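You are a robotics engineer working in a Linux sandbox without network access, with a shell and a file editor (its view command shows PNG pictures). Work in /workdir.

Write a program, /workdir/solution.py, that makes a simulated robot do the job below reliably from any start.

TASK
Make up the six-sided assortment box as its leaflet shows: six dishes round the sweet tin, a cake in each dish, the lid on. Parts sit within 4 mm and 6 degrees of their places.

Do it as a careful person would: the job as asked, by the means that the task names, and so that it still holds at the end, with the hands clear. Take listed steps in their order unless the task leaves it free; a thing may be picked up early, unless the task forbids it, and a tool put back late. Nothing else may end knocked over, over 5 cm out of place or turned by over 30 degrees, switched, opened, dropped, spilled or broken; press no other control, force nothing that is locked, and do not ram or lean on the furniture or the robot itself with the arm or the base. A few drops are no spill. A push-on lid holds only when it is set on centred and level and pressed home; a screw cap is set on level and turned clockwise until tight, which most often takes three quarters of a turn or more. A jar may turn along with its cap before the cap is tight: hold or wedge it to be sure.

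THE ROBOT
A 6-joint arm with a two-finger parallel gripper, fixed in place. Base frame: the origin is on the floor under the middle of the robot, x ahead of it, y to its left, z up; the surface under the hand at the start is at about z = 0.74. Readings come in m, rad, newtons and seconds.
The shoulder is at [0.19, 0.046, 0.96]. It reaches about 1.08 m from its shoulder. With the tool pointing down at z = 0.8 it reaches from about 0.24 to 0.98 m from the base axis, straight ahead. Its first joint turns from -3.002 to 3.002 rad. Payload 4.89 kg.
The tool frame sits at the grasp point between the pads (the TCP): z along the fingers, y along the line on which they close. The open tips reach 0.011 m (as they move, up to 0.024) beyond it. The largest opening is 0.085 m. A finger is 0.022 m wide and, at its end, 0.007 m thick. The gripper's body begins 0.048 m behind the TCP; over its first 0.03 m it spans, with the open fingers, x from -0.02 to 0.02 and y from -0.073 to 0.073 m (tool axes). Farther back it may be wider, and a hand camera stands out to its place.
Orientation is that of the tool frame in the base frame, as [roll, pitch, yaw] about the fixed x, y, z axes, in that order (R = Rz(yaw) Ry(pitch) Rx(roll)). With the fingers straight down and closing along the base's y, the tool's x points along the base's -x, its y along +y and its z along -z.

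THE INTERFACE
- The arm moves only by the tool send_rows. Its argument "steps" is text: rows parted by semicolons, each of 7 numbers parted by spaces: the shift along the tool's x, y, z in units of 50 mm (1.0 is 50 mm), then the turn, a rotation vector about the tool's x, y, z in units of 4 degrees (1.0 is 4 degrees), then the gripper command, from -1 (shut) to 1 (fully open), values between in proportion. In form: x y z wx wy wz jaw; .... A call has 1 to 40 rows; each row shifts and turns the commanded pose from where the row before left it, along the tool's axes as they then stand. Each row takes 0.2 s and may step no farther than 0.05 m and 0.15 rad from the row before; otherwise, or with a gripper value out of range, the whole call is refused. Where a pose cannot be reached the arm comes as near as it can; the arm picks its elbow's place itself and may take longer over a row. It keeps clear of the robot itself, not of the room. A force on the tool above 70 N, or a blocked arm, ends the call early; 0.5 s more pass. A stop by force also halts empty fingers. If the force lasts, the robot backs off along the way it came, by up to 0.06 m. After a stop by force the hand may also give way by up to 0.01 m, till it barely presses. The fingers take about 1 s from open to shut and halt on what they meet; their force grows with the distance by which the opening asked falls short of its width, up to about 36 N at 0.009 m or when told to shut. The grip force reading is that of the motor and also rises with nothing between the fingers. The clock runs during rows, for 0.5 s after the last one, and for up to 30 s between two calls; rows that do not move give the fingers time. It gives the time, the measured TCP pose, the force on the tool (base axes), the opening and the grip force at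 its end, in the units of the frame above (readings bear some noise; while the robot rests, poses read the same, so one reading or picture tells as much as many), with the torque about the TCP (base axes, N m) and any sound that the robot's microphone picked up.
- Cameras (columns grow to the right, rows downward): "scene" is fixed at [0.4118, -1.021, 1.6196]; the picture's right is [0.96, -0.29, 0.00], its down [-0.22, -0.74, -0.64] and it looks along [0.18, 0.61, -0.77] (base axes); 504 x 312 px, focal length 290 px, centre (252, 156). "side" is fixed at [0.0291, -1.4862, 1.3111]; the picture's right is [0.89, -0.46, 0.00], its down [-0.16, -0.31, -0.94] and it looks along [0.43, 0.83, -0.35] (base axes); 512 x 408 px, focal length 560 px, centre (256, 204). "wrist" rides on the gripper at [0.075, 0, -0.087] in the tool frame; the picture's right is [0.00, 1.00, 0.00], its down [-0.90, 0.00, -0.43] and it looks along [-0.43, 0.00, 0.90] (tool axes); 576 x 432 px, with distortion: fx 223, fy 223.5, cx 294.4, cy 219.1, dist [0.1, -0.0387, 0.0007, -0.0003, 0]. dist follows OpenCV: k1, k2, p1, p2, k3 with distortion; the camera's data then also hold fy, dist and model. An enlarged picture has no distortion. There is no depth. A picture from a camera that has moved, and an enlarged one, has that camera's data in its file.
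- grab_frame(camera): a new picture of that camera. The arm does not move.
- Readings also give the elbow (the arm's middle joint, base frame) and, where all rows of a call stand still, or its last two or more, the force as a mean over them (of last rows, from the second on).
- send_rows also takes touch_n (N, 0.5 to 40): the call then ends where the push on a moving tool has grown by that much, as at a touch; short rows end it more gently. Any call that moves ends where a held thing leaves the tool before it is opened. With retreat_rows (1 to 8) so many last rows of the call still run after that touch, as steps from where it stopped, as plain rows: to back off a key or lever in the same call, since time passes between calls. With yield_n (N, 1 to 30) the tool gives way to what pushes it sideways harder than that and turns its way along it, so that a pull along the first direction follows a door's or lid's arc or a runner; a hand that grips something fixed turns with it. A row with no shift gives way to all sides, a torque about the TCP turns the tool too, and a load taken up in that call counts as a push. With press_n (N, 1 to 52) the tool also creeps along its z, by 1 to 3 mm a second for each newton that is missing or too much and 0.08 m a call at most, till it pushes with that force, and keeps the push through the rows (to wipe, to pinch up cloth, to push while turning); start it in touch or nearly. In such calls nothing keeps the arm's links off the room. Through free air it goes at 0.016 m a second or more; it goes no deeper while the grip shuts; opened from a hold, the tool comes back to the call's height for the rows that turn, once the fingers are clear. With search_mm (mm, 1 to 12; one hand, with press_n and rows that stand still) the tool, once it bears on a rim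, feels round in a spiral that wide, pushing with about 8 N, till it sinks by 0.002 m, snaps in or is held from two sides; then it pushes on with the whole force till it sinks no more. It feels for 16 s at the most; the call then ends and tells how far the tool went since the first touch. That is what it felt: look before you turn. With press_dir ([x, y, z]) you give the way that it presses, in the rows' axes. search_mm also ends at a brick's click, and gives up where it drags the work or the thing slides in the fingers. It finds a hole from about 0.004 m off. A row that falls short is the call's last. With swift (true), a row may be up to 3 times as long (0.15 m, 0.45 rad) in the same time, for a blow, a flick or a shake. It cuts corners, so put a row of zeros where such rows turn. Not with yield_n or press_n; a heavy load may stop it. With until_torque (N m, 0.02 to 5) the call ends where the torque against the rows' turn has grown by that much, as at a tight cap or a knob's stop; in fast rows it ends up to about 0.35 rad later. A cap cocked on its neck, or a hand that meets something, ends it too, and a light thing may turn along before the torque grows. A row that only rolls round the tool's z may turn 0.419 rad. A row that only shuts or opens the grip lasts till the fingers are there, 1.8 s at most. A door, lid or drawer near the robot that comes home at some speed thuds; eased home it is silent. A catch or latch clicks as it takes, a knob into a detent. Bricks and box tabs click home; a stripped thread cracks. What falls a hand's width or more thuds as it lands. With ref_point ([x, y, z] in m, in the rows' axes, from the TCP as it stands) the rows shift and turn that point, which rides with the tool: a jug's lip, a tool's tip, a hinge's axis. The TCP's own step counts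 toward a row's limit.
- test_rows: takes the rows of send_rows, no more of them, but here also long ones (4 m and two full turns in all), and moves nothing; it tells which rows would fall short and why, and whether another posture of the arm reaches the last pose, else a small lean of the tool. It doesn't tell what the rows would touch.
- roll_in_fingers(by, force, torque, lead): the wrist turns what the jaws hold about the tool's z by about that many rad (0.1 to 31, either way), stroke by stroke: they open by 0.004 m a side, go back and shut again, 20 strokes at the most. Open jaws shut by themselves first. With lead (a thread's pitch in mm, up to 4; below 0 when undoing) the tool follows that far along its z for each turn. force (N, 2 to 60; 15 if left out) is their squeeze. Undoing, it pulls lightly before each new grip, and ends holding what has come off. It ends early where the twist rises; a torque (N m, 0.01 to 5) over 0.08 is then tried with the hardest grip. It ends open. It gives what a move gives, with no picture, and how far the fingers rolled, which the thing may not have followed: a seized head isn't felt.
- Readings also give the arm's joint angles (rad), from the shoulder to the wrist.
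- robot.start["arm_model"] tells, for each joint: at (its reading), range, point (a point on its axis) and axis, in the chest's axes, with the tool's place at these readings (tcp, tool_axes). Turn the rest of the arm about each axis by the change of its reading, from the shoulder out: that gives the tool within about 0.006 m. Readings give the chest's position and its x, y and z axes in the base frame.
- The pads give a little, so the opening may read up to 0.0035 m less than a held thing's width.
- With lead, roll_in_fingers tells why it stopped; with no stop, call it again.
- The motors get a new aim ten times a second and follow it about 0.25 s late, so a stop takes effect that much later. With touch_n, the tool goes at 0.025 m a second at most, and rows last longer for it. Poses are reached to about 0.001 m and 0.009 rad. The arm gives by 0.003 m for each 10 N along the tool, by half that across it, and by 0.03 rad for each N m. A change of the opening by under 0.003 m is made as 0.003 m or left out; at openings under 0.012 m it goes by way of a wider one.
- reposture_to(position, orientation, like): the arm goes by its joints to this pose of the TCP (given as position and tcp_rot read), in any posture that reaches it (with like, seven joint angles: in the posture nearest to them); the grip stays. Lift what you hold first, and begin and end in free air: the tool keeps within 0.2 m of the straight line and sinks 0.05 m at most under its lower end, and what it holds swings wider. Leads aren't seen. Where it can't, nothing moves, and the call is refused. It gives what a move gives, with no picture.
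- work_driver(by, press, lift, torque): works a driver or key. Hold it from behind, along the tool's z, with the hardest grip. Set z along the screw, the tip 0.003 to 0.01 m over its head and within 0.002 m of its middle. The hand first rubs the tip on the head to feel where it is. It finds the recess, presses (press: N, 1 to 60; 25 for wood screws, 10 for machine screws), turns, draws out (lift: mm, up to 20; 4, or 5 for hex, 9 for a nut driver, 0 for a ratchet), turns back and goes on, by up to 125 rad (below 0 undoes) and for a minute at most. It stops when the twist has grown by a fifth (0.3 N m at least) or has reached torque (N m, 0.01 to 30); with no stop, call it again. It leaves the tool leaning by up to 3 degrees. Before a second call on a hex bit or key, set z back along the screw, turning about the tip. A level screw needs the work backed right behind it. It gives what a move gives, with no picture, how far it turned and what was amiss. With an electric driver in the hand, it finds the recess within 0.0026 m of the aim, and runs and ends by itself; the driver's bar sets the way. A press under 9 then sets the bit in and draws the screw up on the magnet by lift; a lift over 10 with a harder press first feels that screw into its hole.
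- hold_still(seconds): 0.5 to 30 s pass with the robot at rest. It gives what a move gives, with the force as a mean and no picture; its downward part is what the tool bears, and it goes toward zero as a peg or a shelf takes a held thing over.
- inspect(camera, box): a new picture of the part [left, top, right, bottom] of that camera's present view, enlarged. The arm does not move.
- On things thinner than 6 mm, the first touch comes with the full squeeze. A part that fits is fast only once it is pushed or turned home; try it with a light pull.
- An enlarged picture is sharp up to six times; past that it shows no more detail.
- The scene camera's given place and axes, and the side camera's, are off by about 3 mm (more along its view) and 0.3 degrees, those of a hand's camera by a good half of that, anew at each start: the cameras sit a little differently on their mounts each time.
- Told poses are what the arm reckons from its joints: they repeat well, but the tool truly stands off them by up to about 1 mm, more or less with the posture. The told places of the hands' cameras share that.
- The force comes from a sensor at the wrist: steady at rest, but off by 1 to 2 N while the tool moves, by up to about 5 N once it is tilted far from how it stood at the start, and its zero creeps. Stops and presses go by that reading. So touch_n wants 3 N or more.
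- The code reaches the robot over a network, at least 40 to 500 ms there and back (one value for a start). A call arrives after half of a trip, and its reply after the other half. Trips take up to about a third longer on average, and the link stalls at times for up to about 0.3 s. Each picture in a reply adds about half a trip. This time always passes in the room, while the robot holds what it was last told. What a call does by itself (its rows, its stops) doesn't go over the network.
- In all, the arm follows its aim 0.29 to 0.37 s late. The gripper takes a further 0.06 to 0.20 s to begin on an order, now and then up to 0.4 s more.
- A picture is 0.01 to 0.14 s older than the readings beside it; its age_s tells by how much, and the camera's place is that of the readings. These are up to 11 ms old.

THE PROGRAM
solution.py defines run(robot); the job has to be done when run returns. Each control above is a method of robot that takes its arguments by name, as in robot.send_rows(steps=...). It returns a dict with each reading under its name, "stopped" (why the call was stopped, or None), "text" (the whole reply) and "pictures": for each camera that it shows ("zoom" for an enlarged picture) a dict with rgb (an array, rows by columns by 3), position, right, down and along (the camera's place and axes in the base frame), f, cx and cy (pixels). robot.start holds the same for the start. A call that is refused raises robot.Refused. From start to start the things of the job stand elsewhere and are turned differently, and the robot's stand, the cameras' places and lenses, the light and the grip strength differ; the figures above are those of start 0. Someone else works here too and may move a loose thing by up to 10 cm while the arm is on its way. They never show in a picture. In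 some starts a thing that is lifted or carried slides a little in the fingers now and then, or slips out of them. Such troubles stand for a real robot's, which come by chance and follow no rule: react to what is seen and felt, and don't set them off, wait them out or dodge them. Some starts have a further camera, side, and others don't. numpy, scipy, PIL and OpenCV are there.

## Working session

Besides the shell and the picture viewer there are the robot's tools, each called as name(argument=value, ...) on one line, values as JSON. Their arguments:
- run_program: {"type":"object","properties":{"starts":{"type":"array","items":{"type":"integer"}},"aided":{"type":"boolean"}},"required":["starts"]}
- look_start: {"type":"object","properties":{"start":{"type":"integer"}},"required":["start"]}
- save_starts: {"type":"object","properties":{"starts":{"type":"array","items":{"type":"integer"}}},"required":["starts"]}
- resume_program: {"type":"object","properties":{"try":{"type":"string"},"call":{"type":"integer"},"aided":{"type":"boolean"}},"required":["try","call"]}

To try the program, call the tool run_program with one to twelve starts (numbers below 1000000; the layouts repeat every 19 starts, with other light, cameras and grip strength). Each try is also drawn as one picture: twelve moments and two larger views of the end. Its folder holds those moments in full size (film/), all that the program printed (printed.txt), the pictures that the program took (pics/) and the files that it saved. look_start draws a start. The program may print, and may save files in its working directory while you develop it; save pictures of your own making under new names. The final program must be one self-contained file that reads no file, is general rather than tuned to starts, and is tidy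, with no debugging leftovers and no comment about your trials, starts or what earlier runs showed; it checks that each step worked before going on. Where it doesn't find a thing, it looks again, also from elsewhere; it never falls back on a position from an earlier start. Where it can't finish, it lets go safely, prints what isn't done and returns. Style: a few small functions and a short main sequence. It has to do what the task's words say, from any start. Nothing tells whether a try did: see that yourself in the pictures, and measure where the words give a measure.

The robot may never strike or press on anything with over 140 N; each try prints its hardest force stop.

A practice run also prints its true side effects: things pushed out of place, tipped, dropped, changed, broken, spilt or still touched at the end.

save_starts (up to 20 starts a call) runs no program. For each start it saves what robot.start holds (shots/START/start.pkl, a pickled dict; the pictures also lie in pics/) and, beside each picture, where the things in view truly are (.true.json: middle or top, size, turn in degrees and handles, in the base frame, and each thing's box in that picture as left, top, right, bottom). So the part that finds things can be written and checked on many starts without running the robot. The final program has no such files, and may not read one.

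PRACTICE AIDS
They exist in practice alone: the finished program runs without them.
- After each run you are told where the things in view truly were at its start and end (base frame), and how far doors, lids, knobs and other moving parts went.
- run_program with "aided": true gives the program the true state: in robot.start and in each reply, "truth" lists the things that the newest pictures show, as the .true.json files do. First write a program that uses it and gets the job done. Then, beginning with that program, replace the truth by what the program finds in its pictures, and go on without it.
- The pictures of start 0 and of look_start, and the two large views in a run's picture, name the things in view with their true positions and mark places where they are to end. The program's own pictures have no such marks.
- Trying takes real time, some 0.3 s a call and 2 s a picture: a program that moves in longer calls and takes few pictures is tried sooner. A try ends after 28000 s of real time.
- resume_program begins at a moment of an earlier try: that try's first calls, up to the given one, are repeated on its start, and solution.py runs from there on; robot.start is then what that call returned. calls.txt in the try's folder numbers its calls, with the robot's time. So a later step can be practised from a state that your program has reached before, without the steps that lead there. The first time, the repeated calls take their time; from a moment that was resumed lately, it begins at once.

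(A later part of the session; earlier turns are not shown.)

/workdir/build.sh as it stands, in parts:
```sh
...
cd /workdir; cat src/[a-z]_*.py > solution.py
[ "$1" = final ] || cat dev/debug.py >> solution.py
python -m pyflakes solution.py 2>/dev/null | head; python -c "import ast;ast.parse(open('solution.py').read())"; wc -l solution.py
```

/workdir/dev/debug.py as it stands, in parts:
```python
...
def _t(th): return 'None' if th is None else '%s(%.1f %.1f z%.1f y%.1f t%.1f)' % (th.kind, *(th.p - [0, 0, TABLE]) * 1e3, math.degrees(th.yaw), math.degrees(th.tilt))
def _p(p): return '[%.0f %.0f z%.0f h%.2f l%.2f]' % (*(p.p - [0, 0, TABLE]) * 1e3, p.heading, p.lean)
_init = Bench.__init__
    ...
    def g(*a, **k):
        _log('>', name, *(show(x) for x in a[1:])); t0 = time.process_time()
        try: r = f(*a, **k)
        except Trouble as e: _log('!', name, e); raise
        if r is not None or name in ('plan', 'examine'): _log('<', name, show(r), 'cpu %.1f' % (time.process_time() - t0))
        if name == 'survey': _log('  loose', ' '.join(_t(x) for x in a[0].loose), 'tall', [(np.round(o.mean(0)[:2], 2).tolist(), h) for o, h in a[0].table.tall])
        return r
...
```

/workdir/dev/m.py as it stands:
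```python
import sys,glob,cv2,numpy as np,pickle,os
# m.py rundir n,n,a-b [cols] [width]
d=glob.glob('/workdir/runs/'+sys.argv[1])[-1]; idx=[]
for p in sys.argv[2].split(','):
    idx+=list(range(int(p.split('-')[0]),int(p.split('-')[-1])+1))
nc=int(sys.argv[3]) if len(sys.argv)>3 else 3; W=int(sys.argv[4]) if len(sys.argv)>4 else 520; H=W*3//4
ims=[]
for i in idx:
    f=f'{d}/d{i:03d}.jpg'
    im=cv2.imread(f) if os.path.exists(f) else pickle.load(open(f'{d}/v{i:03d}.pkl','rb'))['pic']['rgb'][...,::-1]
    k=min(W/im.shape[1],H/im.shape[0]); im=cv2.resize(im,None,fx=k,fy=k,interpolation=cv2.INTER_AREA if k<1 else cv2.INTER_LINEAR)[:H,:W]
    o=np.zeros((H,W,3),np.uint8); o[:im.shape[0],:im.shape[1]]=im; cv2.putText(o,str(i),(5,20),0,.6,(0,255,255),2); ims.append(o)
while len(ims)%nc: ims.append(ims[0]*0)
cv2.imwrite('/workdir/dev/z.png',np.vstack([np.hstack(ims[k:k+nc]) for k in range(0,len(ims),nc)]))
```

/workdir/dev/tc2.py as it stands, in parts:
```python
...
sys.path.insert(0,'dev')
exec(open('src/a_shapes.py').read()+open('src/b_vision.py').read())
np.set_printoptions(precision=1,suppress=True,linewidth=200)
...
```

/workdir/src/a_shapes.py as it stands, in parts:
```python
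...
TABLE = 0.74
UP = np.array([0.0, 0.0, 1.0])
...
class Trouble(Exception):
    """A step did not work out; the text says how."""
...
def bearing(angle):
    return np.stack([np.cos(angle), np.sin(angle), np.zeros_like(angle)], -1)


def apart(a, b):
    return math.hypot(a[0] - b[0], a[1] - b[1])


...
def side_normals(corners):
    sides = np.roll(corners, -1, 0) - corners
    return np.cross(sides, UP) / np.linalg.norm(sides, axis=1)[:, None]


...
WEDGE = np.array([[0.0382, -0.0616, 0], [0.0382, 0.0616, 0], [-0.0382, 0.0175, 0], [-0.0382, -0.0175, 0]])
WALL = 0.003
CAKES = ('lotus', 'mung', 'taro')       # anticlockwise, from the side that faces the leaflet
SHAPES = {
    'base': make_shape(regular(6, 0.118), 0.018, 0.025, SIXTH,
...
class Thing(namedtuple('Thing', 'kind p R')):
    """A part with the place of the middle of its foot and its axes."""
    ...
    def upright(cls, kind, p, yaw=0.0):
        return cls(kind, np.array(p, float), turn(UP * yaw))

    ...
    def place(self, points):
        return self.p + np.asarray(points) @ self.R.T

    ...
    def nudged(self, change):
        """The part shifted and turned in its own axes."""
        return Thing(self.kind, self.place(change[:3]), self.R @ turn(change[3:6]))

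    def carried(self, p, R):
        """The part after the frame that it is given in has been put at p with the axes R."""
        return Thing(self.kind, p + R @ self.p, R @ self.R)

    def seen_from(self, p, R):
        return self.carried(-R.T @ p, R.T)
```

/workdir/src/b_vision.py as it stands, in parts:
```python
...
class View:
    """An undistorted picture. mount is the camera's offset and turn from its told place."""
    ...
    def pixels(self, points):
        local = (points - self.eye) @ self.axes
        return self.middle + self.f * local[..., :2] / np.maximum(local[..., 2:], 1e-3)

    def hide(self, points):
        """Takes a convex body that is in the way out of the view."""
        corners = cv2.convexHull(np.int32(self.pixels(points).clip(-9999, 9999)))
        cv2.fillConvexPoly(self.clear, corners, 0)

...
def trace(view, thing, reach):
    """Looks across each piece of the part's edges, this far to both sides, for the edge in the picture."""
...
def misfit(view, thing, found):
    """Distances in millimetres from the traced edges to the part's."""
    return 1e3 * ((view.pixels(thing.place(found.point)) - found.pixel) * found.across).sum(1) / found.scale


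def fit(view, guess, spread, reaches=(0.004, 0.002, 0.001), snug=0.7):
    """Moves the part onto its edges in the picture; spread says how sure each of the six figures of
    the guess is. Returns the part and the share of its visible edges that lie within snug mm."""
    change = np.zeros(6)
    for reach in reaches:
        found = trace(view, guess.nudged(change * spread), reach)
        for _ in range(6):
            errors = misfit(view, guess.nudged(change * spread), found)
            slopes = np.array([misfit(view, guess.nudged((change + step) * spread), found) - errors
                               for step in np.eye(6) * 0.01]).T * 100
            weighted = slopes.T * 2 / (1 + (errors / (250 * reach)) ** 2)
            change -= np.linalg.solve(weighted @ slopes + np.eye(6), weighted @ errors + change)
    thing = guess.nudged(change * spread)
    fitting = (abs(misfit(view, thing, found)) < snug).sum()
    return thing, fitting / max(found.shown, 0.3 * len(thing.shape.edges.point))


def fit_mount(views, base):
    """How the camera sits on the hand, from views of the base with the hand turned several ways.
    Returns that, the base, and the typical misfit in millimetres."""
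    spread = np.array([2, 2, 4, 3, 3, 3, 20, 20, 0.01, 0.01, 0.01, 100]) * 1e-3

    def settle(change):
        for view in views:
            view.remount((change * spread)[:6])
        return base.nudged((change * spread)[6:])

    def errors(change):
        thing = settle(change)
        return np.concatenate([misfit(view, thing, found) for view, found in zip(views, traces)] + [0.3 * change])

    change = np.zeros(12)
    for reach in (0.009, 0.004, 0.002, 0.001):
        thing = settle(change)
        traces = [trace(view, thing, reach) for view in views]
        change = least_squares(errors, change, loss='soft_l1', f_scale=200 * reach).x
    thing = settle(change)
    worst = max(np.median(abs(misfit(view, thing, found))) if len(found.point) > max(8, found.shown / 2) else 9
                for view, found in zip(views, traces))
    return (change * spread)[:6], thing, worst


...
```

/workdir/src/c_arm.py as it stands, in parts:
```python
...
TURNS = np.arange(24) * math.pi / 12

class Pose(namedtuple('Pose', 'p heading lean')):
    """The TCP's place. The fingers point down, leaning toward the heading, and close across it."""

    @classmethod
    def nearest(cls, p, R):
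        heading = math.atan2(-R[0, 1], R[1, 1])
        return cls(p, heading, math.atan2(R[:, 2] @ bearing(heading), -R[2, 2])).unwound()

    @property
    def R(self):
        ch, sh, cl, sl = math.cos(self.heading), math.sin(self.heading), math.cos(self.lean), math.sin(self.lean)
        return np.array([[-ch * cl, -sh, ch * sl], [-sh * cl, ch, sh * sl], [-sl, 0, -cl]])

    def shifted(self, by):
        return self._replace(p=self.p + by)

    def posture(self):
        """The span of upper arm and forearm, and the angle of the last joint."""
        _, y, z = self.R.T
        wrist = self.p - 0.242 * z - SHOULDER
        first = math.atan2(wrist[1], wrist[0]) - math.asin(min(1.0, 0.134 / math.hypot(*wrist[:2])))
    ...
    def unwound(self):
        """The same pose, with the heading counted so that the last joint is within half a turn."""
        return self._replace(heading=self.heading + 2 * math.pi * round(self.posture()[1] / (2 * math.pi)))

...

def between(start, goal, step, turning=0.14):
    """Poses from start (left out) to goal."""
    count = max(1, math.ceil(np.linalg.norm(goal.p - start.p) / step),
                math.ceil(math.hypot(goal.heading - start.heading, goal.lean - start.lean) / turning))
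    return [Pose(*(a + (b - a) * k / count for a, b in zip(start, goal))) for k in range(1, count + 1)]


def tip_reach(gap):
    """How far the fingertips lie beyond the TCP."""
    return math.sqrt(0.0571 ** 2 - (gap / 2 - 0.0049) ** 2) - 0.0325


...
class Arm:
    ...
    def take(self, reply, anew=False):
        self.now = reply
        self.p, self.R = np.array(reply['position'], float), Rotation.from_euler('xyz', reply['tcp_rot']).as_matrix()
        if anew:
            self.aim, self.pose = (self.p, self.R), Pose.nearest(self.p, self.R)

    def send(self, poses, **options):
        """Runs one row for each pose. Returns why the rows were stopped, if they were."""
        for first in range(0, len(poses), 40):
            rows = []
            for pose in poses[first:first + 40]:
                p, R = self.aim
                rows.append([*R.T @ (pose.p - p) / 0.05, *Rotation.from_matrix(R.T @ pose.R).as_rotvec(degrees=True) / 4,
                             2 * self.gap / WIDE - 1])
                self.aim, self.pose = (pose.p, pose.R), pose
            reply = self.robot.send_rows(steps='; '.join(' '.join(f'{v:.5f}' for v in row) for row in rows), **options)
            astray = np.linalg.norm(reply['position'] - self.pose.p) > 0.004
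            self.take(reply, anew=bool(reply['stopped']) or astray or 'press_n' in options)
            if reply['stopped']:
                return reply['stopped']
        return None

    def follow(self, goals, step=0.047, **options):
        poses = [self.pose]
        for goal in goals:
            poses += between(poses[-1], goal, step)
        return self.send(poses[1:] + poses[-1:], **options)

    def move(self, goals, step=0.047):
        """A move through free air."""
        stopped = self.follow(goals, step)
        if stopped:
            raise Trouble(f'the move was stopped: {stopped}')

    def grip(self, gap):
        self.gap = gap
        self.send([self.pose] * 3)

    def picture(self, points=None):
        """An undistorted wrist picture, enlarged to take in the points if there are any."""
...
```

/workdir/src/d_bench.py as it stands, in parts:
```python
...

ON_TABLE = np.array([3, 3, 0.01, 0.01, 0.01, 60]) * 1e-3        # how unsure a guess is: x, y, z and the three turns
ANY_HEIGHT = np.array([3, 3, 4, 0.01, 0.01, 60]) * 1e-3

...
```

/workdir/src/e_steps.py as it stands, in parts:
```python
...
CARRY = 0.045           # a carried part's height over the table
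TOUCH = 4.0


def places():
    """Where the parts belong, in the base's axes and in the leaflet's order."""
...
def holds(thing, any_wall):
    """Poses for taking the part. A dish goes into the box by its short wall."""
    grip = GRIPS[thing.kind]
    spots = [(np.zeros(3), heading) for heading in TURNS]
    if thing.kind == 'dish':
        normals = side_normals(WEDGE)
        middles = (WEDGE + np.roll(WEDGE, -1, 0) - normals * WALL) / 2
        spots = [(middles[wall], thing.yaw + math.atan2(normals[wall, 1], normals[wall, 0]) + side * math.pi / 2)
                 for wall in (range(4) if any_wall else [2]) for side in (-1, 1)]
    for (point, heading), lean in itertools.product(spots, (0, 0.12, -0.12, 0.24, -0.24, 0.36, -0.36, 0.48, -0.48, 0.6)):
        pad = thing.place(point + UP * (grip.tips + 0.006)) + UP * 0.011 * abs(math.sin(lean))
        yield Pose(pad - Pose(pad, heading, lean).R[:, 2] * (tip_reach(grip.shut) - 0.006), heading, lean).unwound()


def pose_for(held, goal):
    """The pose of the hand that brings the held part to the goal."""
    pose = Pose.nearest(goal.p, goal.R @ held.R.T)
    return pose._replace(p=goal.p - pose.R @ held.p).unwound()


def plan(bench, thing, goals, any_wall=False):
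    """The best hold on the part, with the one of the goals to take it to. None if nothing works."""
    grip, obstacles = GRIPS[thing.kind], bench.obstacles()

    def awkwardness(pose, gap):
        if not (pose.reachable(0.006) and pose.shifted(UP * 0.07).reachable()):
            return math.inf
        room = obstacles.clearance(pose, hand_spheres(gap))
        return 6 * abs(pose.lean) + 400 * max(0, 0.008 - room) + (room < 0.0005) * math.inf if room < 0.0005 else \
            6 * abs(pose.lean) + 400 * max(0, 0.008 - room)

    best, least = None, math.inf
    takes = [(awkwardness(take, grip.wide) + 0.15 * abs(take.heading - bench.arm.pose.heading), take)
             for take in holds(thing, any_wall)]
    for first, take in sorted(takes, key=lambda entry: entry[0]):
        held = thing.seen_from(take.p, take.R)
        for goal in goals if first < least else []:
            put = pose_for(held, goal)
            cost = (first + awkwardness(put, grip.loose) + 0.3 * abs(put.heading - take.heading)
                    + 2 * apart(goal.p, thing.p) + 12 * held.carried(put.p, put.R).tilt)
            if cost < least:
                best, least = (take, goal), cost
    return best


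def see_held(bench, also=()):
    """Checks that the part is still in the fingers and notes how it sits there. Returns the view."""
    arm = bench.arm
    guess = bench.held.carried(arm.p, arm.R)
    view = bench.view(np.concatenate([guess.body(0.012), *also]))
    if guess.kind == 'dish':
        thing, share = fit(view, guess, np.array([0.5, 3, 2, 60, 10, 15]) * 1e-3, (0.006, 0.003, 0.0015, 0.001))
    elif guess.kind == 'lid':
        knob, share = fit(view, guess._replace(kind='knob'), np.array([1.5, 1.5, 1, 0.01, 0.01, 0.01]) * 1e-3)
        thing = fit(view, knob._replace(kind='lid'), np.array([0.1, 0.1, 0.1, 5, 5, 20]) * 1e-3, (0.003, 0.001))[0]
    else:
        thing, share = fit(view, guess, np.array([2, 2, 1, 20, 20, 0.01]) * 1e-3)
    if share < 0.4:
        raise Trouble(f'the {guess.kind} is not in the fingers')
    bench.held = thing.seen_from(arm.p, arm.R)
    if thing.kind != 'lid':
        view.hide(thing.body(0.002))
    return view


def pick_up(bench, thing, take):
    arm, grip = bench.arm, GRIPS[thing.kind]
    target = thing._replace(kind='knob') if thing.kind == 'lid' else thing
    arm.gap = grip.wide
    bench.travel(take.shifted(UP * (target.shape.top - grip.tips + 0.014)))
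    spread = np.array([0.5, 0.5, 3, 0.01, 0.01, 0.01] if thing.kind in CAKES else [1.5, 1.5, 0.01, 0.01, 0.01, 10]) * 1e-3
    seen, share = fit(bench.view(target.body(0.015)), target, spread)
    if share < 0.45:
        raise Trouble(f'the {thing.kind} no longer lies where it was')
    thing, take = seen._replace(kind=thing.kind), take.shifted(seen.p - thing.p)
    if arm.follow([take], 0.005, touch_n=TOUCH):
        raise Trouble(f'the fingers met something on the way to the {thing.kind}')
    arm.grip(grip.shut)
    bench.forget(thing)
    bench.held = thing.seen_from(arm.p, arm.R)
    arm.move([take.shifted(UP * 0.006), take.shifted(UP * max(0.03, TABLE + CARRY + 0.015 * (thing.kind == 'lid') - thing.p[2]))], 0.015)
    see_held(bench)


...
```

View /workdir/dev/z.png

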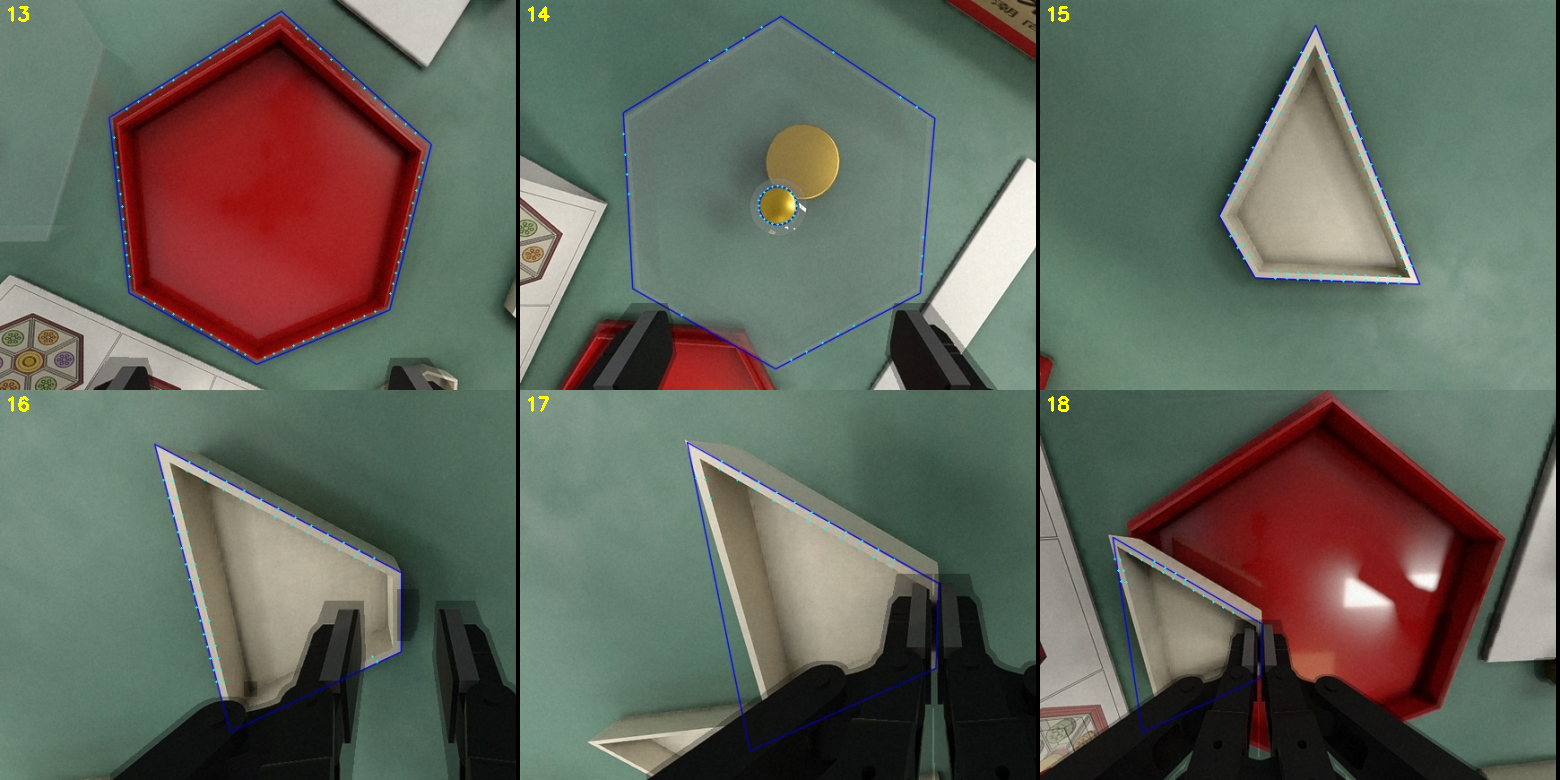

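```bash
cd /workdir && cat > dev/lv.py <<'E'
import sys,glob,pickle,time
exec(''.join(open(f).read() for f in sorted(glob.glob('/workdir/src/[a-z]_*.py'))))
np.set_printoptions(precision=1,suppress=True,linewidth=200)
def load(d,n):
    e=pickle.load(open(glob.glob('/workdir/runs/'+d)[-1]+'/v%03d.pkl'%n,'rb')); v=View(e['pic'],e['tone'],e['mount'])
    for f in e['fingers']: v.hide(f)
    e['held']=e['held'] and Thing(*e['held']); e['base']=e['base'] and Thing(*e['base'])
    return v,e
def T(th): return 'None' if th is None else '%s(%.1f %.1f z%.1f y%.1f t%.1f)' % (th.kind, *(th.p - [0, 0, TABLE]) * 1e3, math.degrees(th.yaw), math.degrees(th.tilt))
def D(th,g):
    d=th.seen_from(g.p,g.R); return str(d.p*1e3)+str(np.degrees(Rotation.from_matrix(d.R).as_rotvec()))
def draw(v,*ths):
    im=np.uint8(v.rgb*(0.7+0.3*v.clear[...,None])).copy()
    for th in ths:
        cv2.polylines(im,[np.int32(v.pixels(th.place(th.shape.outline+UP*th.shape.face))*16)],True,(0,0,255),1,cv2.LINE_AA,4)
        for p in trace(v,th,.001).pixel: cv2.circle(im,tuple(np.int32(p)),1,(0,255,255),-1)
    return im
def show(ims,nc=3,W=520):
    H=W*3//4; out=[]
    for im in ims:
        k=min(W/im.shape[1],H/im.shape[0]); im=cv2.resize(im,None,fx=k,fy=k)[:H,:W]; o=np.zeros((H,W,3),np.uint8); o[:im.shape[0],:im.shape[1]]=im; out.append(o)
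    while len(out)%nc: out.append(out[0]*0)
    cv2.imwrite('/workdir/dev/z.png',np.vstack([np.hstack(out[k:k+nc]) for k in range(0,len(out),nc)])[...,::-1])
E
python - <<'E'
exec(open('/workdir/dev/lv.py').read())
ims=[]
for d,n in (('008_start0',17),('008_start4',17)):
    v,e=load(d,n); g=e['held'].carried(e['p'],e['R']); print(T(g))
    for ry in (0,.1,.2):
        g2=g.nudged([0,0,-0.037*ry,0,ry,0])
        th,q=fit(v,g2,np.array([2,3,3,60,100,60])*1e-3,(0.008,0.004,0.002,0.001)); print(T(th),q,D(th,g), th.place([-.0367,0,.0125])*1e3-g.place([-.0367,0,.0125])*1e3)
    ims.append(draw(v,th))
show(ims,2,640)
E
```

```text
dish(528.5 0.1 z42.3 y-122.2 t0.7)
dish(530.7 2.1 z38.5 y-122.8 t7.4) 1.0 [-2.9  0.8 -3.9][-0.8  6.6 -0.6] [1.8 0.2 0.2]
dish(530.4 1.1 z36.9 y-122.8 t7.4) 1.0 [-1.8  1.  -5.4][-0.8  6.7 -0.6] [ 1.4 -0.8 -1.3]
dish(530.0 -0.1 z35.3 y-122.5 t7.8) 1.0 [-0.6  1.4 -7.1][-0.4  7.1 -0.3] [ 0.7 -1.9 -2.7]
dish(609.9 175.7 z44.9 y-26.3 t0.3)
dish(606.7 177.4 z39.9 y-26.6 t7.2) 0.9433962264150944 [-3.6  0.1 -5. ][-0.8  6.9 -0.3] [-1.4  1.3 -0.7]
dish(607.8 177.2 z38.3 y-26.5 t7.4) 0.9629629629629629 [-2.5  0.4 -6.6][-0.7  7.1 -0.2] [-0.3  0.9 -2.2]
dish(608.9 177.0 z36.6 y-26.3 t7.8) 0.9636363636363636 [-1.3  0.7 -8.3][-0.3  7.4  0. ] [ 0.9  0.4 -3.6]
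```

View /workdir/dev/z.png

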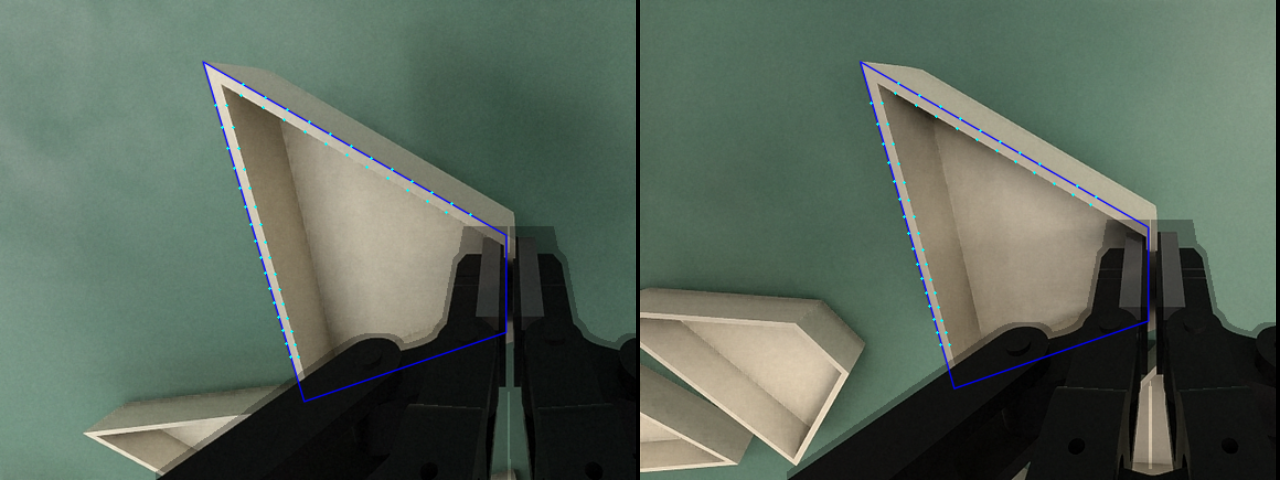

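```bash
cd /workdir && python - <<'E'
exec(open('/workdir/dev/lv.py').read())
ims=[]
def inset(o,d):
    n=side_normals(o); off=(n*o).sum(1)-d
    return np.array([[*np.linalg.solve([n[i-1,:2],n[i,:2]],[off[i-1],off[i]]),0] for i in range(4)])
for d,n,g in (('008_start0',16,Thing.upright('dish',[.5284,-.0003,.74],math.radians(-122.4))),('008_start4',16,Thing.upright('dish',[.6098,.1754,.74],math.radians(-26.2)))):
    v,e=load(d,n); im=cv2.resize(np.uint8(np.clip((v.rgb-40)*1.5,0,255)),None,fx=2,fy=2,interpolation=cv2.INTER_CUBIC)
    for i,z,c in ((0,0,(255,0,0)),(.0023,0,(0,0,255)),(.003,.003,(255,0,255)),(.005,.003,(0,255,255))):
        o=inset(WEDGE,i)+UP*z
        for a,b in zip(o,np.roll(o,-1,0)):
            for t in np.linspace(0,1,12): cv2.circle(im,tuple(np.int32(v.pixels(g.place(a+(b-a)*t))*2+.5)),2,c,-1)
    ims.append(im)
show(ims,2,900)
E
```

```text
(no output)
```

View /workdir/dev/z.png

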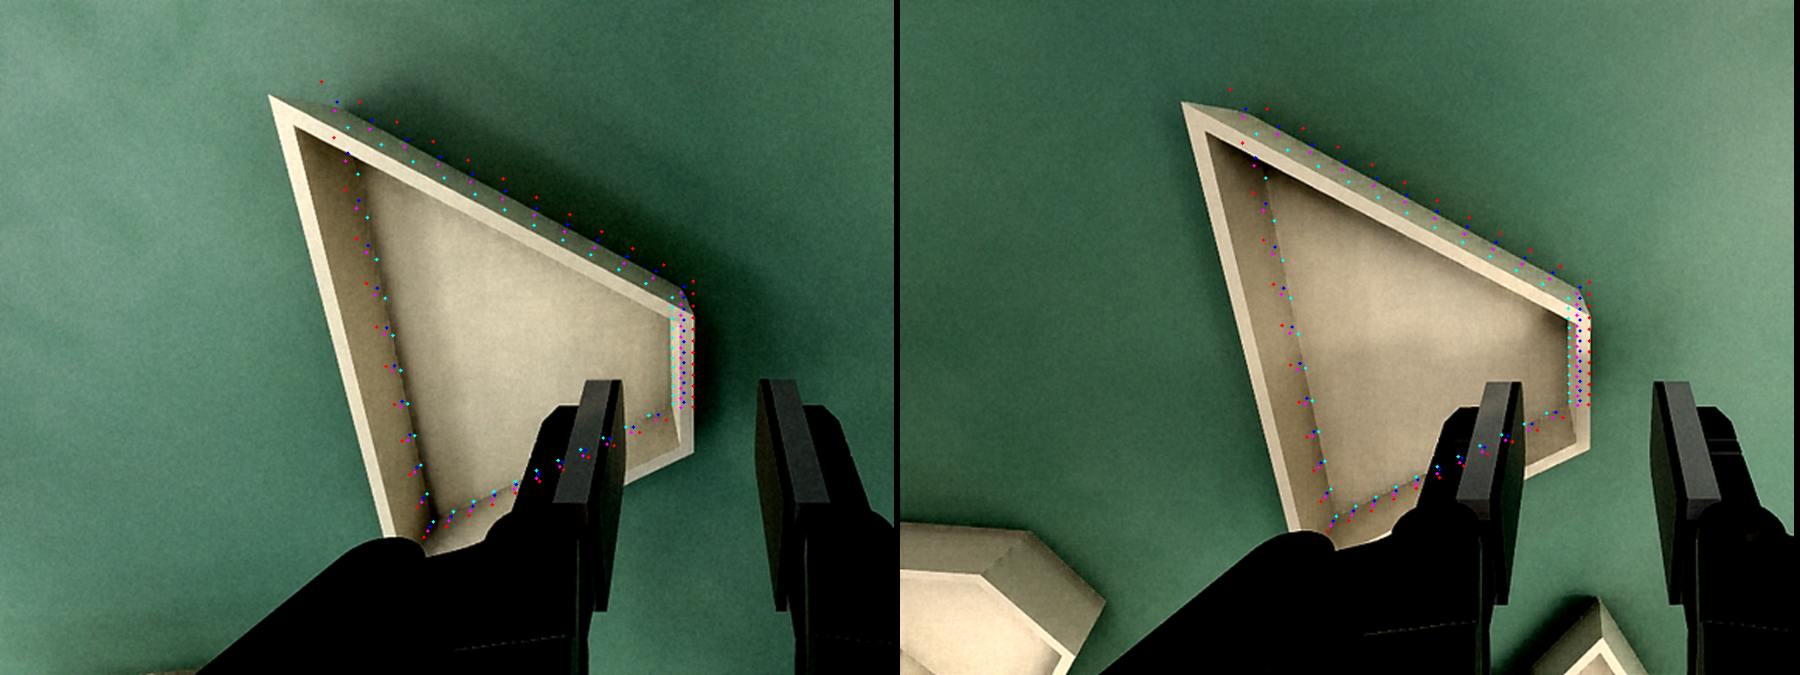

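```bash
cd /workdir
python - <<'E'
def sub(f,*pairs):
    s=open(f).read()
    for a,b in zip(pairs[::2],pairs[1::2]):
        assert s.count(a)==1,(f,a,s.count(a))
        s=s.replace(a,b)
    open(f,'w').write(s)
open('dev/sub.py','w').write('''def sub(f,*pairs):
    f='/workdir/'+f; s=open(f).read()
    for a,b in zip(pairs[::2],pairs[1::2]):
        assert s.count(a)==1,(f,a,s.count(a))
        s=s.replace(a,b)
    open(f,'w').write(s)
''')
sub('src/a_shapes.py',"WALL = 0.003\n","WALL = 0.003\nFLARE = 0.122                           # a dish's walls lean outward by this angle\n")
sub('src/b_vision.py','''def fit(view, guess, spread, reaches=(0.004, 0.002, 0.001), snug=0.7):
    """Moves the part onto its edges in the picture; spread says how sure each of the six figures of
    the guess is. Returns the part and the share of its visible edges that lie within snug mm."""
    change = np.zeros(6)
    for reach in reaches:
        found = trace(view, guess.nudged(change * spread), reach)
        for _ in range(6):
            errors = misfit(view, guess.nudged(change * spread), found)
            slopes = np.array([misfit(view, guess.nudged((change + step) * spread), found) - errors
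                               for step in np.eye(6) * 0.01]).T * 100
            weighted = slopes.T * 2 / (1 + (errors / (250 * reach)) ** 2)
            change -= np.linalg.solve(weighted @ slopes + np.eye(6), weighted @ errors + change)
    thing = guess.nudged(change * spread)
    fitting = (abs(misfit(view, thing, found)) < snug).sum()
''','''def fit(view, guess, spread, reaches=(0.004, 0.002, 0.001), pivot=None):
    """Moves the part onto its edges in the picture. spread says, in mm and mrad, how far the guess may
    be off along and about its own axes, or the pivot's. Returns the part and the share of its visible
    edges that fit."""
    pivot = pivot or guess
    rider = guess.seen_from(pivot)

    def moved(change):
        return rider.carried(pivot.nudged(1e-3 * change * spread))

    change = np.zeros(6)
    for reach in reaches:
        found = trace(view, moved(change), reach)
        for _ in range(6):
            errors = misfit(view, moved(change), found)
            slopes = np.array([misfit(view, moved(change + step), found) - errors for step in np.eye(6) / 100]).T * 100
            weighted = slopes.T * 2 / (1 + (errors / (250 * reach)) ** 2)
            change -= np.linalg.solve(weighted @ slopes + np.eye(6), weighted @ errors + change)
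    thing = moved(change)
    fitting = (abs(misfit(view, thing, found)) < 0.7).sum()
''')
sub('src/a_shapes.py','''    def carried(self, p, R):
        """The part after the frame that it is given in has been put at p with the axes R."""
        return Thing(self.kind, p + R @ self.p, R @ self.R)

    def seen_from(self, p, R):
        return self.carried(-R.T @ p, R.T)''','''    def seen_from(self, frame):
        """The part in the axes of a frame: anything that has a place p and axes R."""
        return Thing(self.kind, frame.R.T @ (self.p - frame.p), frame.R.T @ self.R)

    def carried(self, frame):
        """The reverse of seen_from."""
        return Thing(self.kind, frame.p + frame.R @ self.p, frame.R @ self.R)''')
sub('src/c_arm.py','''class Pose(namedtuple('Pose', 'p heading lean')):
    """The TCP's place. The fingers point down, leaning toward the heading, and close across it."""

    @classmethod
    def nearest(cls, p, R):
        heading = math.atan2(-R[0, 1], R[1, 1])
        return cls(p, heading, math.atan2(R[:, 2] @ bearing(heading), -R[2, 2])).unwound()

    @property
    def R(self):
        ch, sh, cl, sl = math.cos(self.heading), math.sin(self.heading), math.cos(self.lean), math.sin(self.lean)
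        return np.array([[-ch * cl, -sh, ch * sl], [-sh * cl, ch, sh * sl], [-sl, 0, -cl]])
''','''class Pose(namedtuple('Pose', 'p heading lean roll', defaults=(0.0, 0.0))):
    """The TCP's place. The fingers point down, leaning toward the heading, and close across it,
    along a line that rises by roll."""

    @classmethod
    def of(cls, p, R):
        return cls(p, math.atan2(-R[0, 1], R[1, 1]), math.atan2(-R[2, 0], -R[2, 2]), math.asin(R[2, 1])).unwound()

    @property
    def R(self):
        (ch, sh), (cl, sl), (cr, sr) = ((math.cos(angle), math.sin(angle)) for angle in self[1:])
        level = np.array([[ch, -sh * cr, sh * sr], [sh, ch * cr, -ch * sr], [0, sr, cr]])
        return level @ [[-cl, 0, sl], [0, 1, 0], [-sl, 0, -cl]]
''',"math.ceil(math.hypot(goal.heading - start.heading, goal.lean - start.lean) / turning))","math.ceil(math.dist(start[1:], goal[1:]) / turning))",
"turning=0.14","turning=0.13",
"Pose.nearest(self.p, self.R)","Pose.of(self.p, self.R)",
'''            astray = np.linalg.norm(reply['position'] - self.pose.p) > 0.004
            self.take(reply, anew=bool(reply['stopped']) or astray or 'press_n' in options)
''','''            self.take(reply, anew=bool(reply['stopped']) or 'press_n' in options)
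''','''            raise Trouble(f'the move was stopped: {stopped}')
''','''            raise Trouble(f'the move was stopped: {stopped}')
        self.take(self.now, anew=True)
''')
import re
for f in ('src/d_bench.py','src/e_steps.py','dev/debug.py','dev/lv.py'):
    s=open(f).read()
    s=re.sub(r'\.(carried|seen_from)\(([\w.]+)\.p, ?\2\.R\)',r'.\1(\2)',s)
    s=re.sub(r'np\.array\((\[[^\]]*\])\) \* 1e-3',r'np.array(\1)',s)
    open(f,'w').write(s)
sub('src/e_steps.py','''    spots = [(np.zeros(3), heading) for heading in TURNS]
    if thing.kind == 'dish':
        normals = side_normals(WEDGE)
        middles = (WEDGE + np.roll(WEDGE, -1, 0) - normals * WALL) / 2
        spots = [(middles[wall], thing.yaw + math.atan2(normals[wall, 1], normals[wall, 0]) + side * math.pi / 2)
                 for wall in (range(4) if any_wall else [2]) for side in (-1, 1)]
    for (point, heading), lean in itertools.product(spots, (0, 0.12, -0.12, 0.24, -0.24, 0.36, -0.36, 0.48, -0.48, 0.6)):
        pad = thing.place(point + UP * (grip.tips + 0.006)) + UP * 0.011 * abs(math.sin(lean))
        yield Pose(pad - Pose(pad, heading, lean).R[:, 2] * (tip_reach(grip.shut) - 0.006), heading, lean).unwound()
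''','''    spots = [(np.zeros(3), heading, 0.0) for heading in TURNS]
    if thing.kind == 'dish':
        normals = side_normals(WEDGE)
        middles = (WEDGE + np.roll(WEDGE, -1, 0)) / 2 - normals * (WALL / 2 + 0.0008)
        spots = [(middles[wall], thing.yaw + math.atan2(normals[wall, 1], normals[wall, 0]) + side * math.pi / 2,
                  side * FLARE) for wall in (range(4) if any_wall else [2]) for side in (-1, 1)]
    for (point, heading, roll), lean in itertools.product(spots, LEANS):
        pad = Pose(thing.place(point + UP * (grip.tips + PAD + 0.011 * abs(math.sin(lean)))), heading, lean, roll)
        yield pad.shifted(pad.R[:, 2] * (PAD - tip_reach(grip.shut))).unwound()
''',"TOUCH = 4.0\n","TOUCH = 4.0\nPAD = 0.006             # from a fingertip to the middle of what it holds\nLEANS = (0, 0.12, -0.12, 0.24, -0.24, 0.36, -0.36, 0.48, -0.48, 0.6)\n",
'''    pose = Pose.nearest(goal.p, goal.R @ held.R.T)
    return pose._replace(p=goal.p - pose.R @ held.p).unwound()
''','''    R = goal.R @ held.R.T
    return Pose.of(goal.p - R @ held.p, R)
''','''        return 6 * abs(pose.lean) + 400 * max(0, 0.008 - room) + (room < 0.0005) * math.inf if room < 0.0005 else \\
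            6 * abs(pose.lean) + 400 * max(0, 0.008 - room)
''','''        return 6 * abs(pose.lean) + 12 * abs(pose.roll) + 400 * max(0, 0.008 - room) if room > 0.0005 else math.inf
''',''' + 0.3 * abs(put.heading - take.heading)
                    + 2 * apart(goal.p, thing.p) + 12 * held.carried(put).tilt)''',''' + 0.3 * abs(put.heading - take.heading)
                    + 2 * apart(goal.p, thing.p))''',
'''    if guess.kind == 'dish':
        thing, share = fit(view, guess, np.array([0.5, 3, 2, 60, 10, 15]), (0.006, 0.003, 0.0015, 0.001))
    elif guess.kind == 'lid':
        knob, share = fit(view, guess._replace(kind='knob'), np.array([1.5, 1.5, 1, 0.01, 0.01, 0.01]))
        thing = fit(view, knob._replace(kind='lid'), np.array([0.1, 0.1, 0.1, 5, 5, 20]), (0.003, 0.001))[0]
    else:
        thing, share = fit(view, guess, np.array([2, 2, 1, 20, 20, 0.01]))
''','''    pads = Thing('pads', arm.p + arm.R[:, 2] * (tip_reach(arm.gap) - PAD), arm.R)
    if guess.kind == 'dish':
        thing, share = fit(view, guess, (3, 0.5, 1.5, 15, 50, 10), (0.006, 0.003, 0.0015, 0.001), pads)
    elif guess.kind == 'lid':
        knob, share = fit(view, guess._replace(kind='knob'), (1.5, 0.5, 1, 0, 0, 0), pivot=pads)
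        thing = fit(view, knob._replace(kind='lid'), (0, 0, 0, 5, 15, 20), (0.003, 0.001), pads)[0]
    else:
        thing, share = fit(view, guess, (2, 1, 1, 10, 20, 0), pivot=pads)
''',"spread = np.array([0.5, 0.5, 3, 0.01, 0.01, 0.01] if thing.kind in CAKES else [1.5, 1.5, 0.01, 0.01, 0.01, 10]) * 1e-3","spread = (0.5, 0.5, 3, 0, 0, 0) if thing.kind in CAKES else (1.5, 1.5, 0, 0, 0, 10)",
'''    if arm.follow([take], 0.005''','''    if arm.follow([take], 0.005''')
sub('src/d_bench.py',"ON_TABLE = np.array([3, 3, 0.01, 0.01, 0.01, 60])","ON_TABLE = np.array([3, 3, 0, 0, 0, 60])","ANY_HEIGHT = np.array([3, 3, 4, 0.01, 0.01, 60])","ANY_HEIGHT = np.array([3, 3, 4, 0, 0, 60])")
sub('dev/debug.py',"'[%.0f %.0f z%.0f h%.2f l%.2f]' % (*(p.p - [0, 0, TABLE]) * 1e3, p.heading, p.lean)","'[%.0f %.0f z%.1f h%.2f l%.2f r%.2f]' % (*(p.p - [0, 0, TABLE]) * 1e3, *p[1:])")
sub('src/b_vision.py',"np.array([2, 2, 4, 3, 3, 3, 20, 20, 0.01, 0.01, 0.01, 100])","np.array([2, 2, 4, 3, 3, 3, 20, 20, 0, 0, 0, 100])")
E
grep -n "carried\|seen_from" src/d_bench.py src/e_steps.py dev/debug.py | cut -c1-170 | grep "\.R" ; ./build.sh
```

```text
1054 solution.py
```

run_program(starts=[0,4])

```text
start 0: the program ran to its end; ended at 123 s after 72 calls; force stops 0; side effects: none; picture: runs/009_start0/film.png
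truly, at the start (base frame, m): assortment box base middle [0.811, -0.381, 0.752], turned -94.0 degrees; wedge dish middle [0.597, -0.171, 0.749], turned 66.0 degrees; wedge dish middle [0.528, 0.0, 0.749], turned 147.0 degrees; wedge dish middle [0.733, -0.123, 0.749], turned 84.0 degrees; wedge dish middle [0.719, 0.049, 0.749], turned -70.0 degrees; wedge dish middle [0.89, -0.146, 0.749], turned -79.0 degrees; wedge dish middle [0.87, 0.008, 0.749], turned 106.0 degrees; lotus cake middle [0.583, -0.328, 0.755], turned 160.0 degrees; mung bean cake middle [0.531, -0.761, 0.755], turned -84.0 degrees; taro cake middle [0.497, -0.364, 0.755], turned -162.0 degrees; lotus cake middle [0.61, -0.439, 0.761], turned 158.0 degrees; mung bean cake middle [0.478, -0.48, 0.755], turned -153.0 degrees; taro cake middle [0.522, -0.678, 0.755], turned -97.0 degrees; round sweet tin middle [0.83, -0.674, 0.762], turned -88.0 degrees; assortment box lid middle [0.83, -0.635, 0.778], turned -60.0 degrees
truly, at the end (base frame, m): assortment box base middle [0.811, -0.38, 0.752], turned -94.0 degrees; wedge dish middle [0.852, -0.323, 0.754], turned -35.0 degrees; wedge dish middle [0.881, -0.386, 0.754], turned -94.0 degrees; wedge dish middle [0.733, -0.123, 0.749], turned 84.0 degrees; wedge dish middle [0.713, 0.047, 0.749], turned -69.0 degrees; wedge dish middle [0.89, -0.146, 0.749], turned -79.0 degrees; wedge dish middle [0.87, 0.008, 0.749], turned 106.0 degrees; lotus cake middle [0.583, -0.328, 0.755], turned 160.0 degrees; mung bean cake middle [0.531, -0.761, 0.755], turned -84.0 degrees; taro cake middle [0.497, -0.364, 0.755], turned -162.0 degrees; lotus cake middle [0.61, -0.439, 0.761], turned 158.0 degrees; mung bean cake middle [0.478, -0.48, 0.755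], turned -153.0 degrees; taro cake middle [0.522, -0.678, 0.755], turned -97.0 degrees; round sweet tin middle [0.83, -0.674, 0.762], turned -88.0 degrees; assortment box lid middle [0.83, -0.635, 0.778], turned -60.0 degrees; flat sweet carton middle [0.79, 0.22, 0.785], turned 0.0 degrees
Step 3: the move was stopped: stopped in row 5: the held thing left the tool; the commanded pose is now the measured one.
Not done: the move was stopped: stopped in row 5: the held thing left the tool; the commanded pose is now the measured one.
t 123.4 views 26 packed 2

start 4: the program ran to its end; ended at 207 s after 114 calls; force stops 0; side effects: none; picture: runs/009_start4/film.png
truly, at the start (base frame, m): assortment box base middle [0.819, -0.053, 0.752], turned -88.0 degrees; wedge dish middle [0.61, 0.175, 0.749], turned -116.0 degrees; wedge dish middle [0.648, 0.328, 0.749], turned 89.0 degrees; wedge dish middle [0.784, 0.189, 0.749], turned -92.0 degrees; wedge dish middle [0.766, 0.346, 0.749], turned 111.0 degrees; wedge dish middle [0.901, 0.181, 0.749], turned 101.0 degrees; wedge dish middle [0.915, 0.336, 0.749], turned -3.0 degrees; lotus cake middle [0.588, -0.317, 0.758], turned 86.0 degrees; mung bean cake middle [0.592, -0.377, 0.759], turned -90.0 degrees; taro cake middle [0.607, -0.173, 0.761], turned -2.0 degrees; lotus cake middle [0.54, -0.203, 0.755], turned 115.0 degrees; mung bean cake middle [0.544, 0.034, 0.755], turned -130.0 degrees; taro cake middle [0.479, -0.37, 0.755], turned 155.0 degrees; round sweet tin middle [0.85, -0.383, 0.762], turned -81.0 degrees; assortment box lid middle [0.83, -0.335, 0.778], turned -60.0 degrees; cake board middle [0.632, -0.26, 0.743], turned -90.0 degrees
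truly, at the end (base frame, m): assortment box base middle [0.819, -0.052, 0.752], turned -88.0 degrees; wedge dish middle [0.889, -0.05, 0.754], turned -88.0 degrees; wedge dish middle [0.852, 0.01, 0.754], turned -28.0 degrees; wedge dish middle [0.783, 0.007, 0.754], turned 32.0 degrees; wedge dish middle [0.749, -0.054, 0.754], turned 92.0 degrees; wedge dish middle [0.901, 0.181, 0.749], turned 101.0 degrees; wedge dish middle [0.915, 0.336, 0.749], turned -3.0 degrees; lotus cake middle [0.588, -0.317, 0.758], turned 86.0 degrees; mung bean cake middle [0.592, -0.377, 0.759], turned -90.0 degrees; taro cake middle [0.607, -0.173, 0.761], turned -2.0 degrees; lotus cake middle [0.54, -0.203, 0.755], turned 115.0 degrees; mung bean cake middle [0.544, 0.034, 0.755], turned -130.0 degrees; taro cake middle [0.479, -0.37, 0.755], turned 155.0 degrees; round sweet tin middle [0.85, -0.383, 0.762], turned -81.0 degrees; assortment box lid middle [0.83, -0.335, 0.778], turned -60.0 degrees; flat sweet carton middle [0.79, -0.62, 0.785], turned -180.0 degrees
Step 5: the camera cannot get over the place.
Not done: the camera cannot get over the place.
t 206.6 views 41 packed 4
```

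```bash
cd /workdir && sed -n '/fill 1/,$p' runs/009_start0/log.txt | cut -c1-250; python dev/m.py 009_start0 20-26 4 440
```

```text
  82.8 > fill 1
  82.8 > examine dish(596.7 -172.7 z0.0 y156.0 t0.0)
  86.1    send 12 [597 -114 z143.0 h1.57 l0.00 r0.00] gap 85/85.3 F0.0 err [ 0.  -0.1 -0.1] [ 0.   1.6 -5.2] f [ 0.  -0.4 -0.1]   
  86.1   fit#20 examine dish(597.5 -171.7 z0.0 y156.5 t0.0) q1.00 d [-0.4 -1.2  0. ] [0.  0.  0.5]
  86.1 < examine dish(597.5 -171.7 z0.0 y156.5 t0.0) cpu 0.5
  86.1 > plan dish(597.5 -171.7 z0.0 y156.5 t0.0) .
  86.1 < plan ([633 -187 z30.8 h1.16 l0.00 r0.12], dish(850.2 -323.0 z3.0 y56.0 t0.0)) cpu 0.0
  86.1 > pick_up dish(597.5 -171.7 z0.0 y156.5 t0.0) [633 -187 z30.8 h1.16 l0.00 r0.12]
  89.7    send 8 [633 -187 z57.3 h1.16 l0.00 r0.12] gap 26/26.5 F0.1 err [0.2 0.3 0.2] [ 2.1 -0.2  7. ] f [ 0.3 -0.4 -0.1]   
  89.7   fit#21 pick_up dish(597.3 -172.0 z0.0 y156.5 t0.0) q1.00 d [0.1 0.3 0. ] [0. 0. 0.]
  91.9    send 7 [632 -187 z30.8 h1.16 l0.00 r0.12] gap 26/26.5 F0.0 err [-0.4  0.4 -0.1] [ 1.7 -1.2 -2. ] f [0.2 0.  0.1] {'touch_n': 4.0}  
  93.6    send 3 [632 -187 z30.8 h1.16 l0.00 r0.12] gap 0/2.8 F30.2 err [-0.4  0.4  0.2] [ 2.5  0.7 -2. ] f [0.3 0.  0.6]   
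  95.3    send 5 [632 -187 z75.8 h1.16 l0.00 r0.12] gap 0/2.8 F30.7 err [-0.1  0.5  0.3] [ 1.3 -2.1 -2. ] f [-0.1 -0.1 -0.8]   
  95.3   fit#22 see_held dish(597.9 -171.9 z44.1 y156.7 t0.6) q1.00 d [-0.1 -0.2 -0.9] [-0.1  0.5  0.2]
  95.3 > seat dish(35.0 60.6 z-737.0 y60.0 t0.0) 1
  99.5    send 17 [829 -354 z64.6 h-0.60 l0.00 r0.13] gap 0/2.8 F30.5 err [ 0.  -0.6 -0.2] [-4.1  2.9 -1.5] f [-0.3 -0.5 -0.4]   
  99.5   fit#23 see_held dish(849.7 -323.6 z32.3 y56.0 t0.6) q1.00 d [-0.1  0.5 -0.4] [0.3 0.3 0.2]
  99.5   fit#23 seat base(810.7 -381.0 z0.0 y-4.2 t0.0) q1.00 d [-0.3  0.   0. ] [ 0.   0.  -0.1]
  99.5 > roomiest dish(850.1 -323.1 z3.0 y55.8 t0.0)
  99.5 < roomiest dish(849.1 -323.6 z3.0 y55.8 t0.0) cpu 0.0
 100.8    send 2 [828 -355 z64.3 h-0.60 l0.00 r0.14] gap 0/2.8 F30.4 err [-0.1  0.   0.2] [ 0.1 -2.   4.2] f [-0.6 -0.5 -0.2]   
 100.8 > lower dish(849.1 -323.6 z4.5 y55.8 t0.0) 0.005
 103.7    send 11 [828 -355 z36.3 h-0.60 l0.00 r0.14] gap 0/2.8 F30.6 err [-0.3  0.1  0.1] [ 0.7 -1.1 -3.8] f [-0.3 -0.4  0. ] {'touch_n': 4.0}  
 103.7 < lower True cpu 0.0
 103.7 > lower dish(851.3 -323.0 z3.5 y55.8 t0.0)
 104.8    send 2 [830 -354 z35.3 h-0.60 l0.00 r0.14] gap 0/2.8 F31.1 err [-0.4 -0.7  0.6] [ 3.5 -0.6 -2.8] f [-1.1 -1.1  1.8] {'touch_n': 4.0}  
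 104.8 < lower True cpu 0.0
 104.8 > let_go
 106.3    send 3 [830 -354 z35.3 h-0.60 l0.00 r0.14] gap 15/14.8 F0.0 err [-0.3 -0.5 -0.4] [ 3.5 -0.6 -2.8] f [-0.4 -0.3  0. ]   
 108.0    send 5 [830 -354 z80.3 h-0.60 l0.00 r0.14] gap 15/14.8 F0.0 err [-0.3 -0.5 -0.2] [ 3.5 -0.6 -2.8] f [-0.3 -0.3 -0.3]   
 108.0 < let_go dish(851.0 -323.6 z4.3 y55.6 t0.2) cpu 0.0
 108.0 < seat dish(851.0 -323.6 z4.3 y55.6 t0.2) cpu 0.1
 110.1    send 7 [829 -391 z213.0 h-0.52 l0.00 r0.00] gap 85/85.3 F0.1 err [ 1.   0.4 -0.2] [-4.1  0.1  0. ] f [-0.2  0.2 -0.5]   
 110.1   fit#24 refind_base base(811.3 -380.8 z0.0 y-4.3 t0.0) q1.00 d [0.6 0.2 0. ] [ 0.   0.  -0.1]
 110.1 > check . 1
 110.1   fit#24 check dish(852.0 -323.3 z3.2 y55.6 t0.0) q0.99 d [ 0.4 -1.2  0.2] [ 0.   0.  -0.1]
 110.1 < check (dish(852.0 -323.3 z3.2 y55.6 t0.0), True) cpu 0.0
 110.1 > fill 2
 110.1 > examine dish(716.7 51.3 z0.0 y18.0 t0.0)
 113.8    send 14 [767 22 z143.0 h-0.52 l0.00 r0.00] gap 85/85.3 F0.1 err [-0.3  0.9  0.6] [ 4.9  5.3 -2. ] f [-0.4  0.1 -0.2]   
 113.8   fit#25 examine dish(718.5 48.5 z0.0 y19.7 t0.0) q1.00 d [-0.4 -0.8  0. ] [0.  0.  1.7]
 113.8 < examine dish(718.5 48.5 z0.0 y19.7 t0.0) cpu 0.4
 113.8 > plan dish(718.5 48.5 z0.0 y19.7 t0.0) .
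 113.8 < plan ([683 36 z30.8 h-1.23 l0.00 r0.12], dish(780.9 -317.8 z3.0 y115.7 t0.0)) cpu 0.0
 113.8 > pick_up dish(718.5 48.5 z0.0 y19.7 t0.0) [683 36 z30.8 h-1.23 l0.00 r0.12]
 117.7    send 10 [683 36 z57.3 h-1.23 l0.00 r0.12] gap 26/26.5 F0.1 err [ 0.8 -0.6 -0.2] [-1.7 -1.2  2.8] f [-0.3 -0.7  0.2]   
 117.7   fit#26 pick_up dish(718.4 49.0 z0.0 y19.8 t0.0) q1.00 d [0.  0.6 0. ] [0.  0.  0.1]
 119.9    send 7 [682 36 z30.8 h-1.23 l0.00 r0.12] gap 26/26.5 F0.0 err [-0.3  0.1  0.3] [-1.7 -1.2  2.8] f [-0.7 -0.7  0.1] {'touch_n': 4.0}  
 121.8    send 3 [682 36 z30.8 h-1.23 l0.00 r0.12] gap 0/2.8 F31.1 err [-0.3  0.1  0.6] [-1.3 -2.2  2.8] f [-0.4 -0.7  1.1]   
 123.4    send 5 [682 36 z75.8 h-1.23 l0.00 r0.12] gap 0/0.0 F29.2 err [-1.   0.3  0.4] [-1.7 -1.2  2.8] f [-0.1 -0.2 -0.7]  STOP stopped in row 5: the held thing left the tool; the commanded pose is now the measured one 
 123.4    text t: 123.4 | position: [0.6815, 0.0364, 0.8162] | tcp_rot: [3.019, 0.002, 1.918] | ft_force: [-0.1, -0.2, -0.7] | torque: [0.05, -0.04, 0.02] | finger_gap: 0.0 | finger_force: 29.2 | joint angles: [-0.182, 0.515, 0.0, 1.866, 2.489, 1.511
 123.4 ! pick_up the move was stopped: stopped in row 5: the held thing left the tool; the commanded pose is now the measured one
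 123.4 ! fill the move was stopped: stopped in row 5: the held thing left the tool; the commanded pose is now the measured one
```

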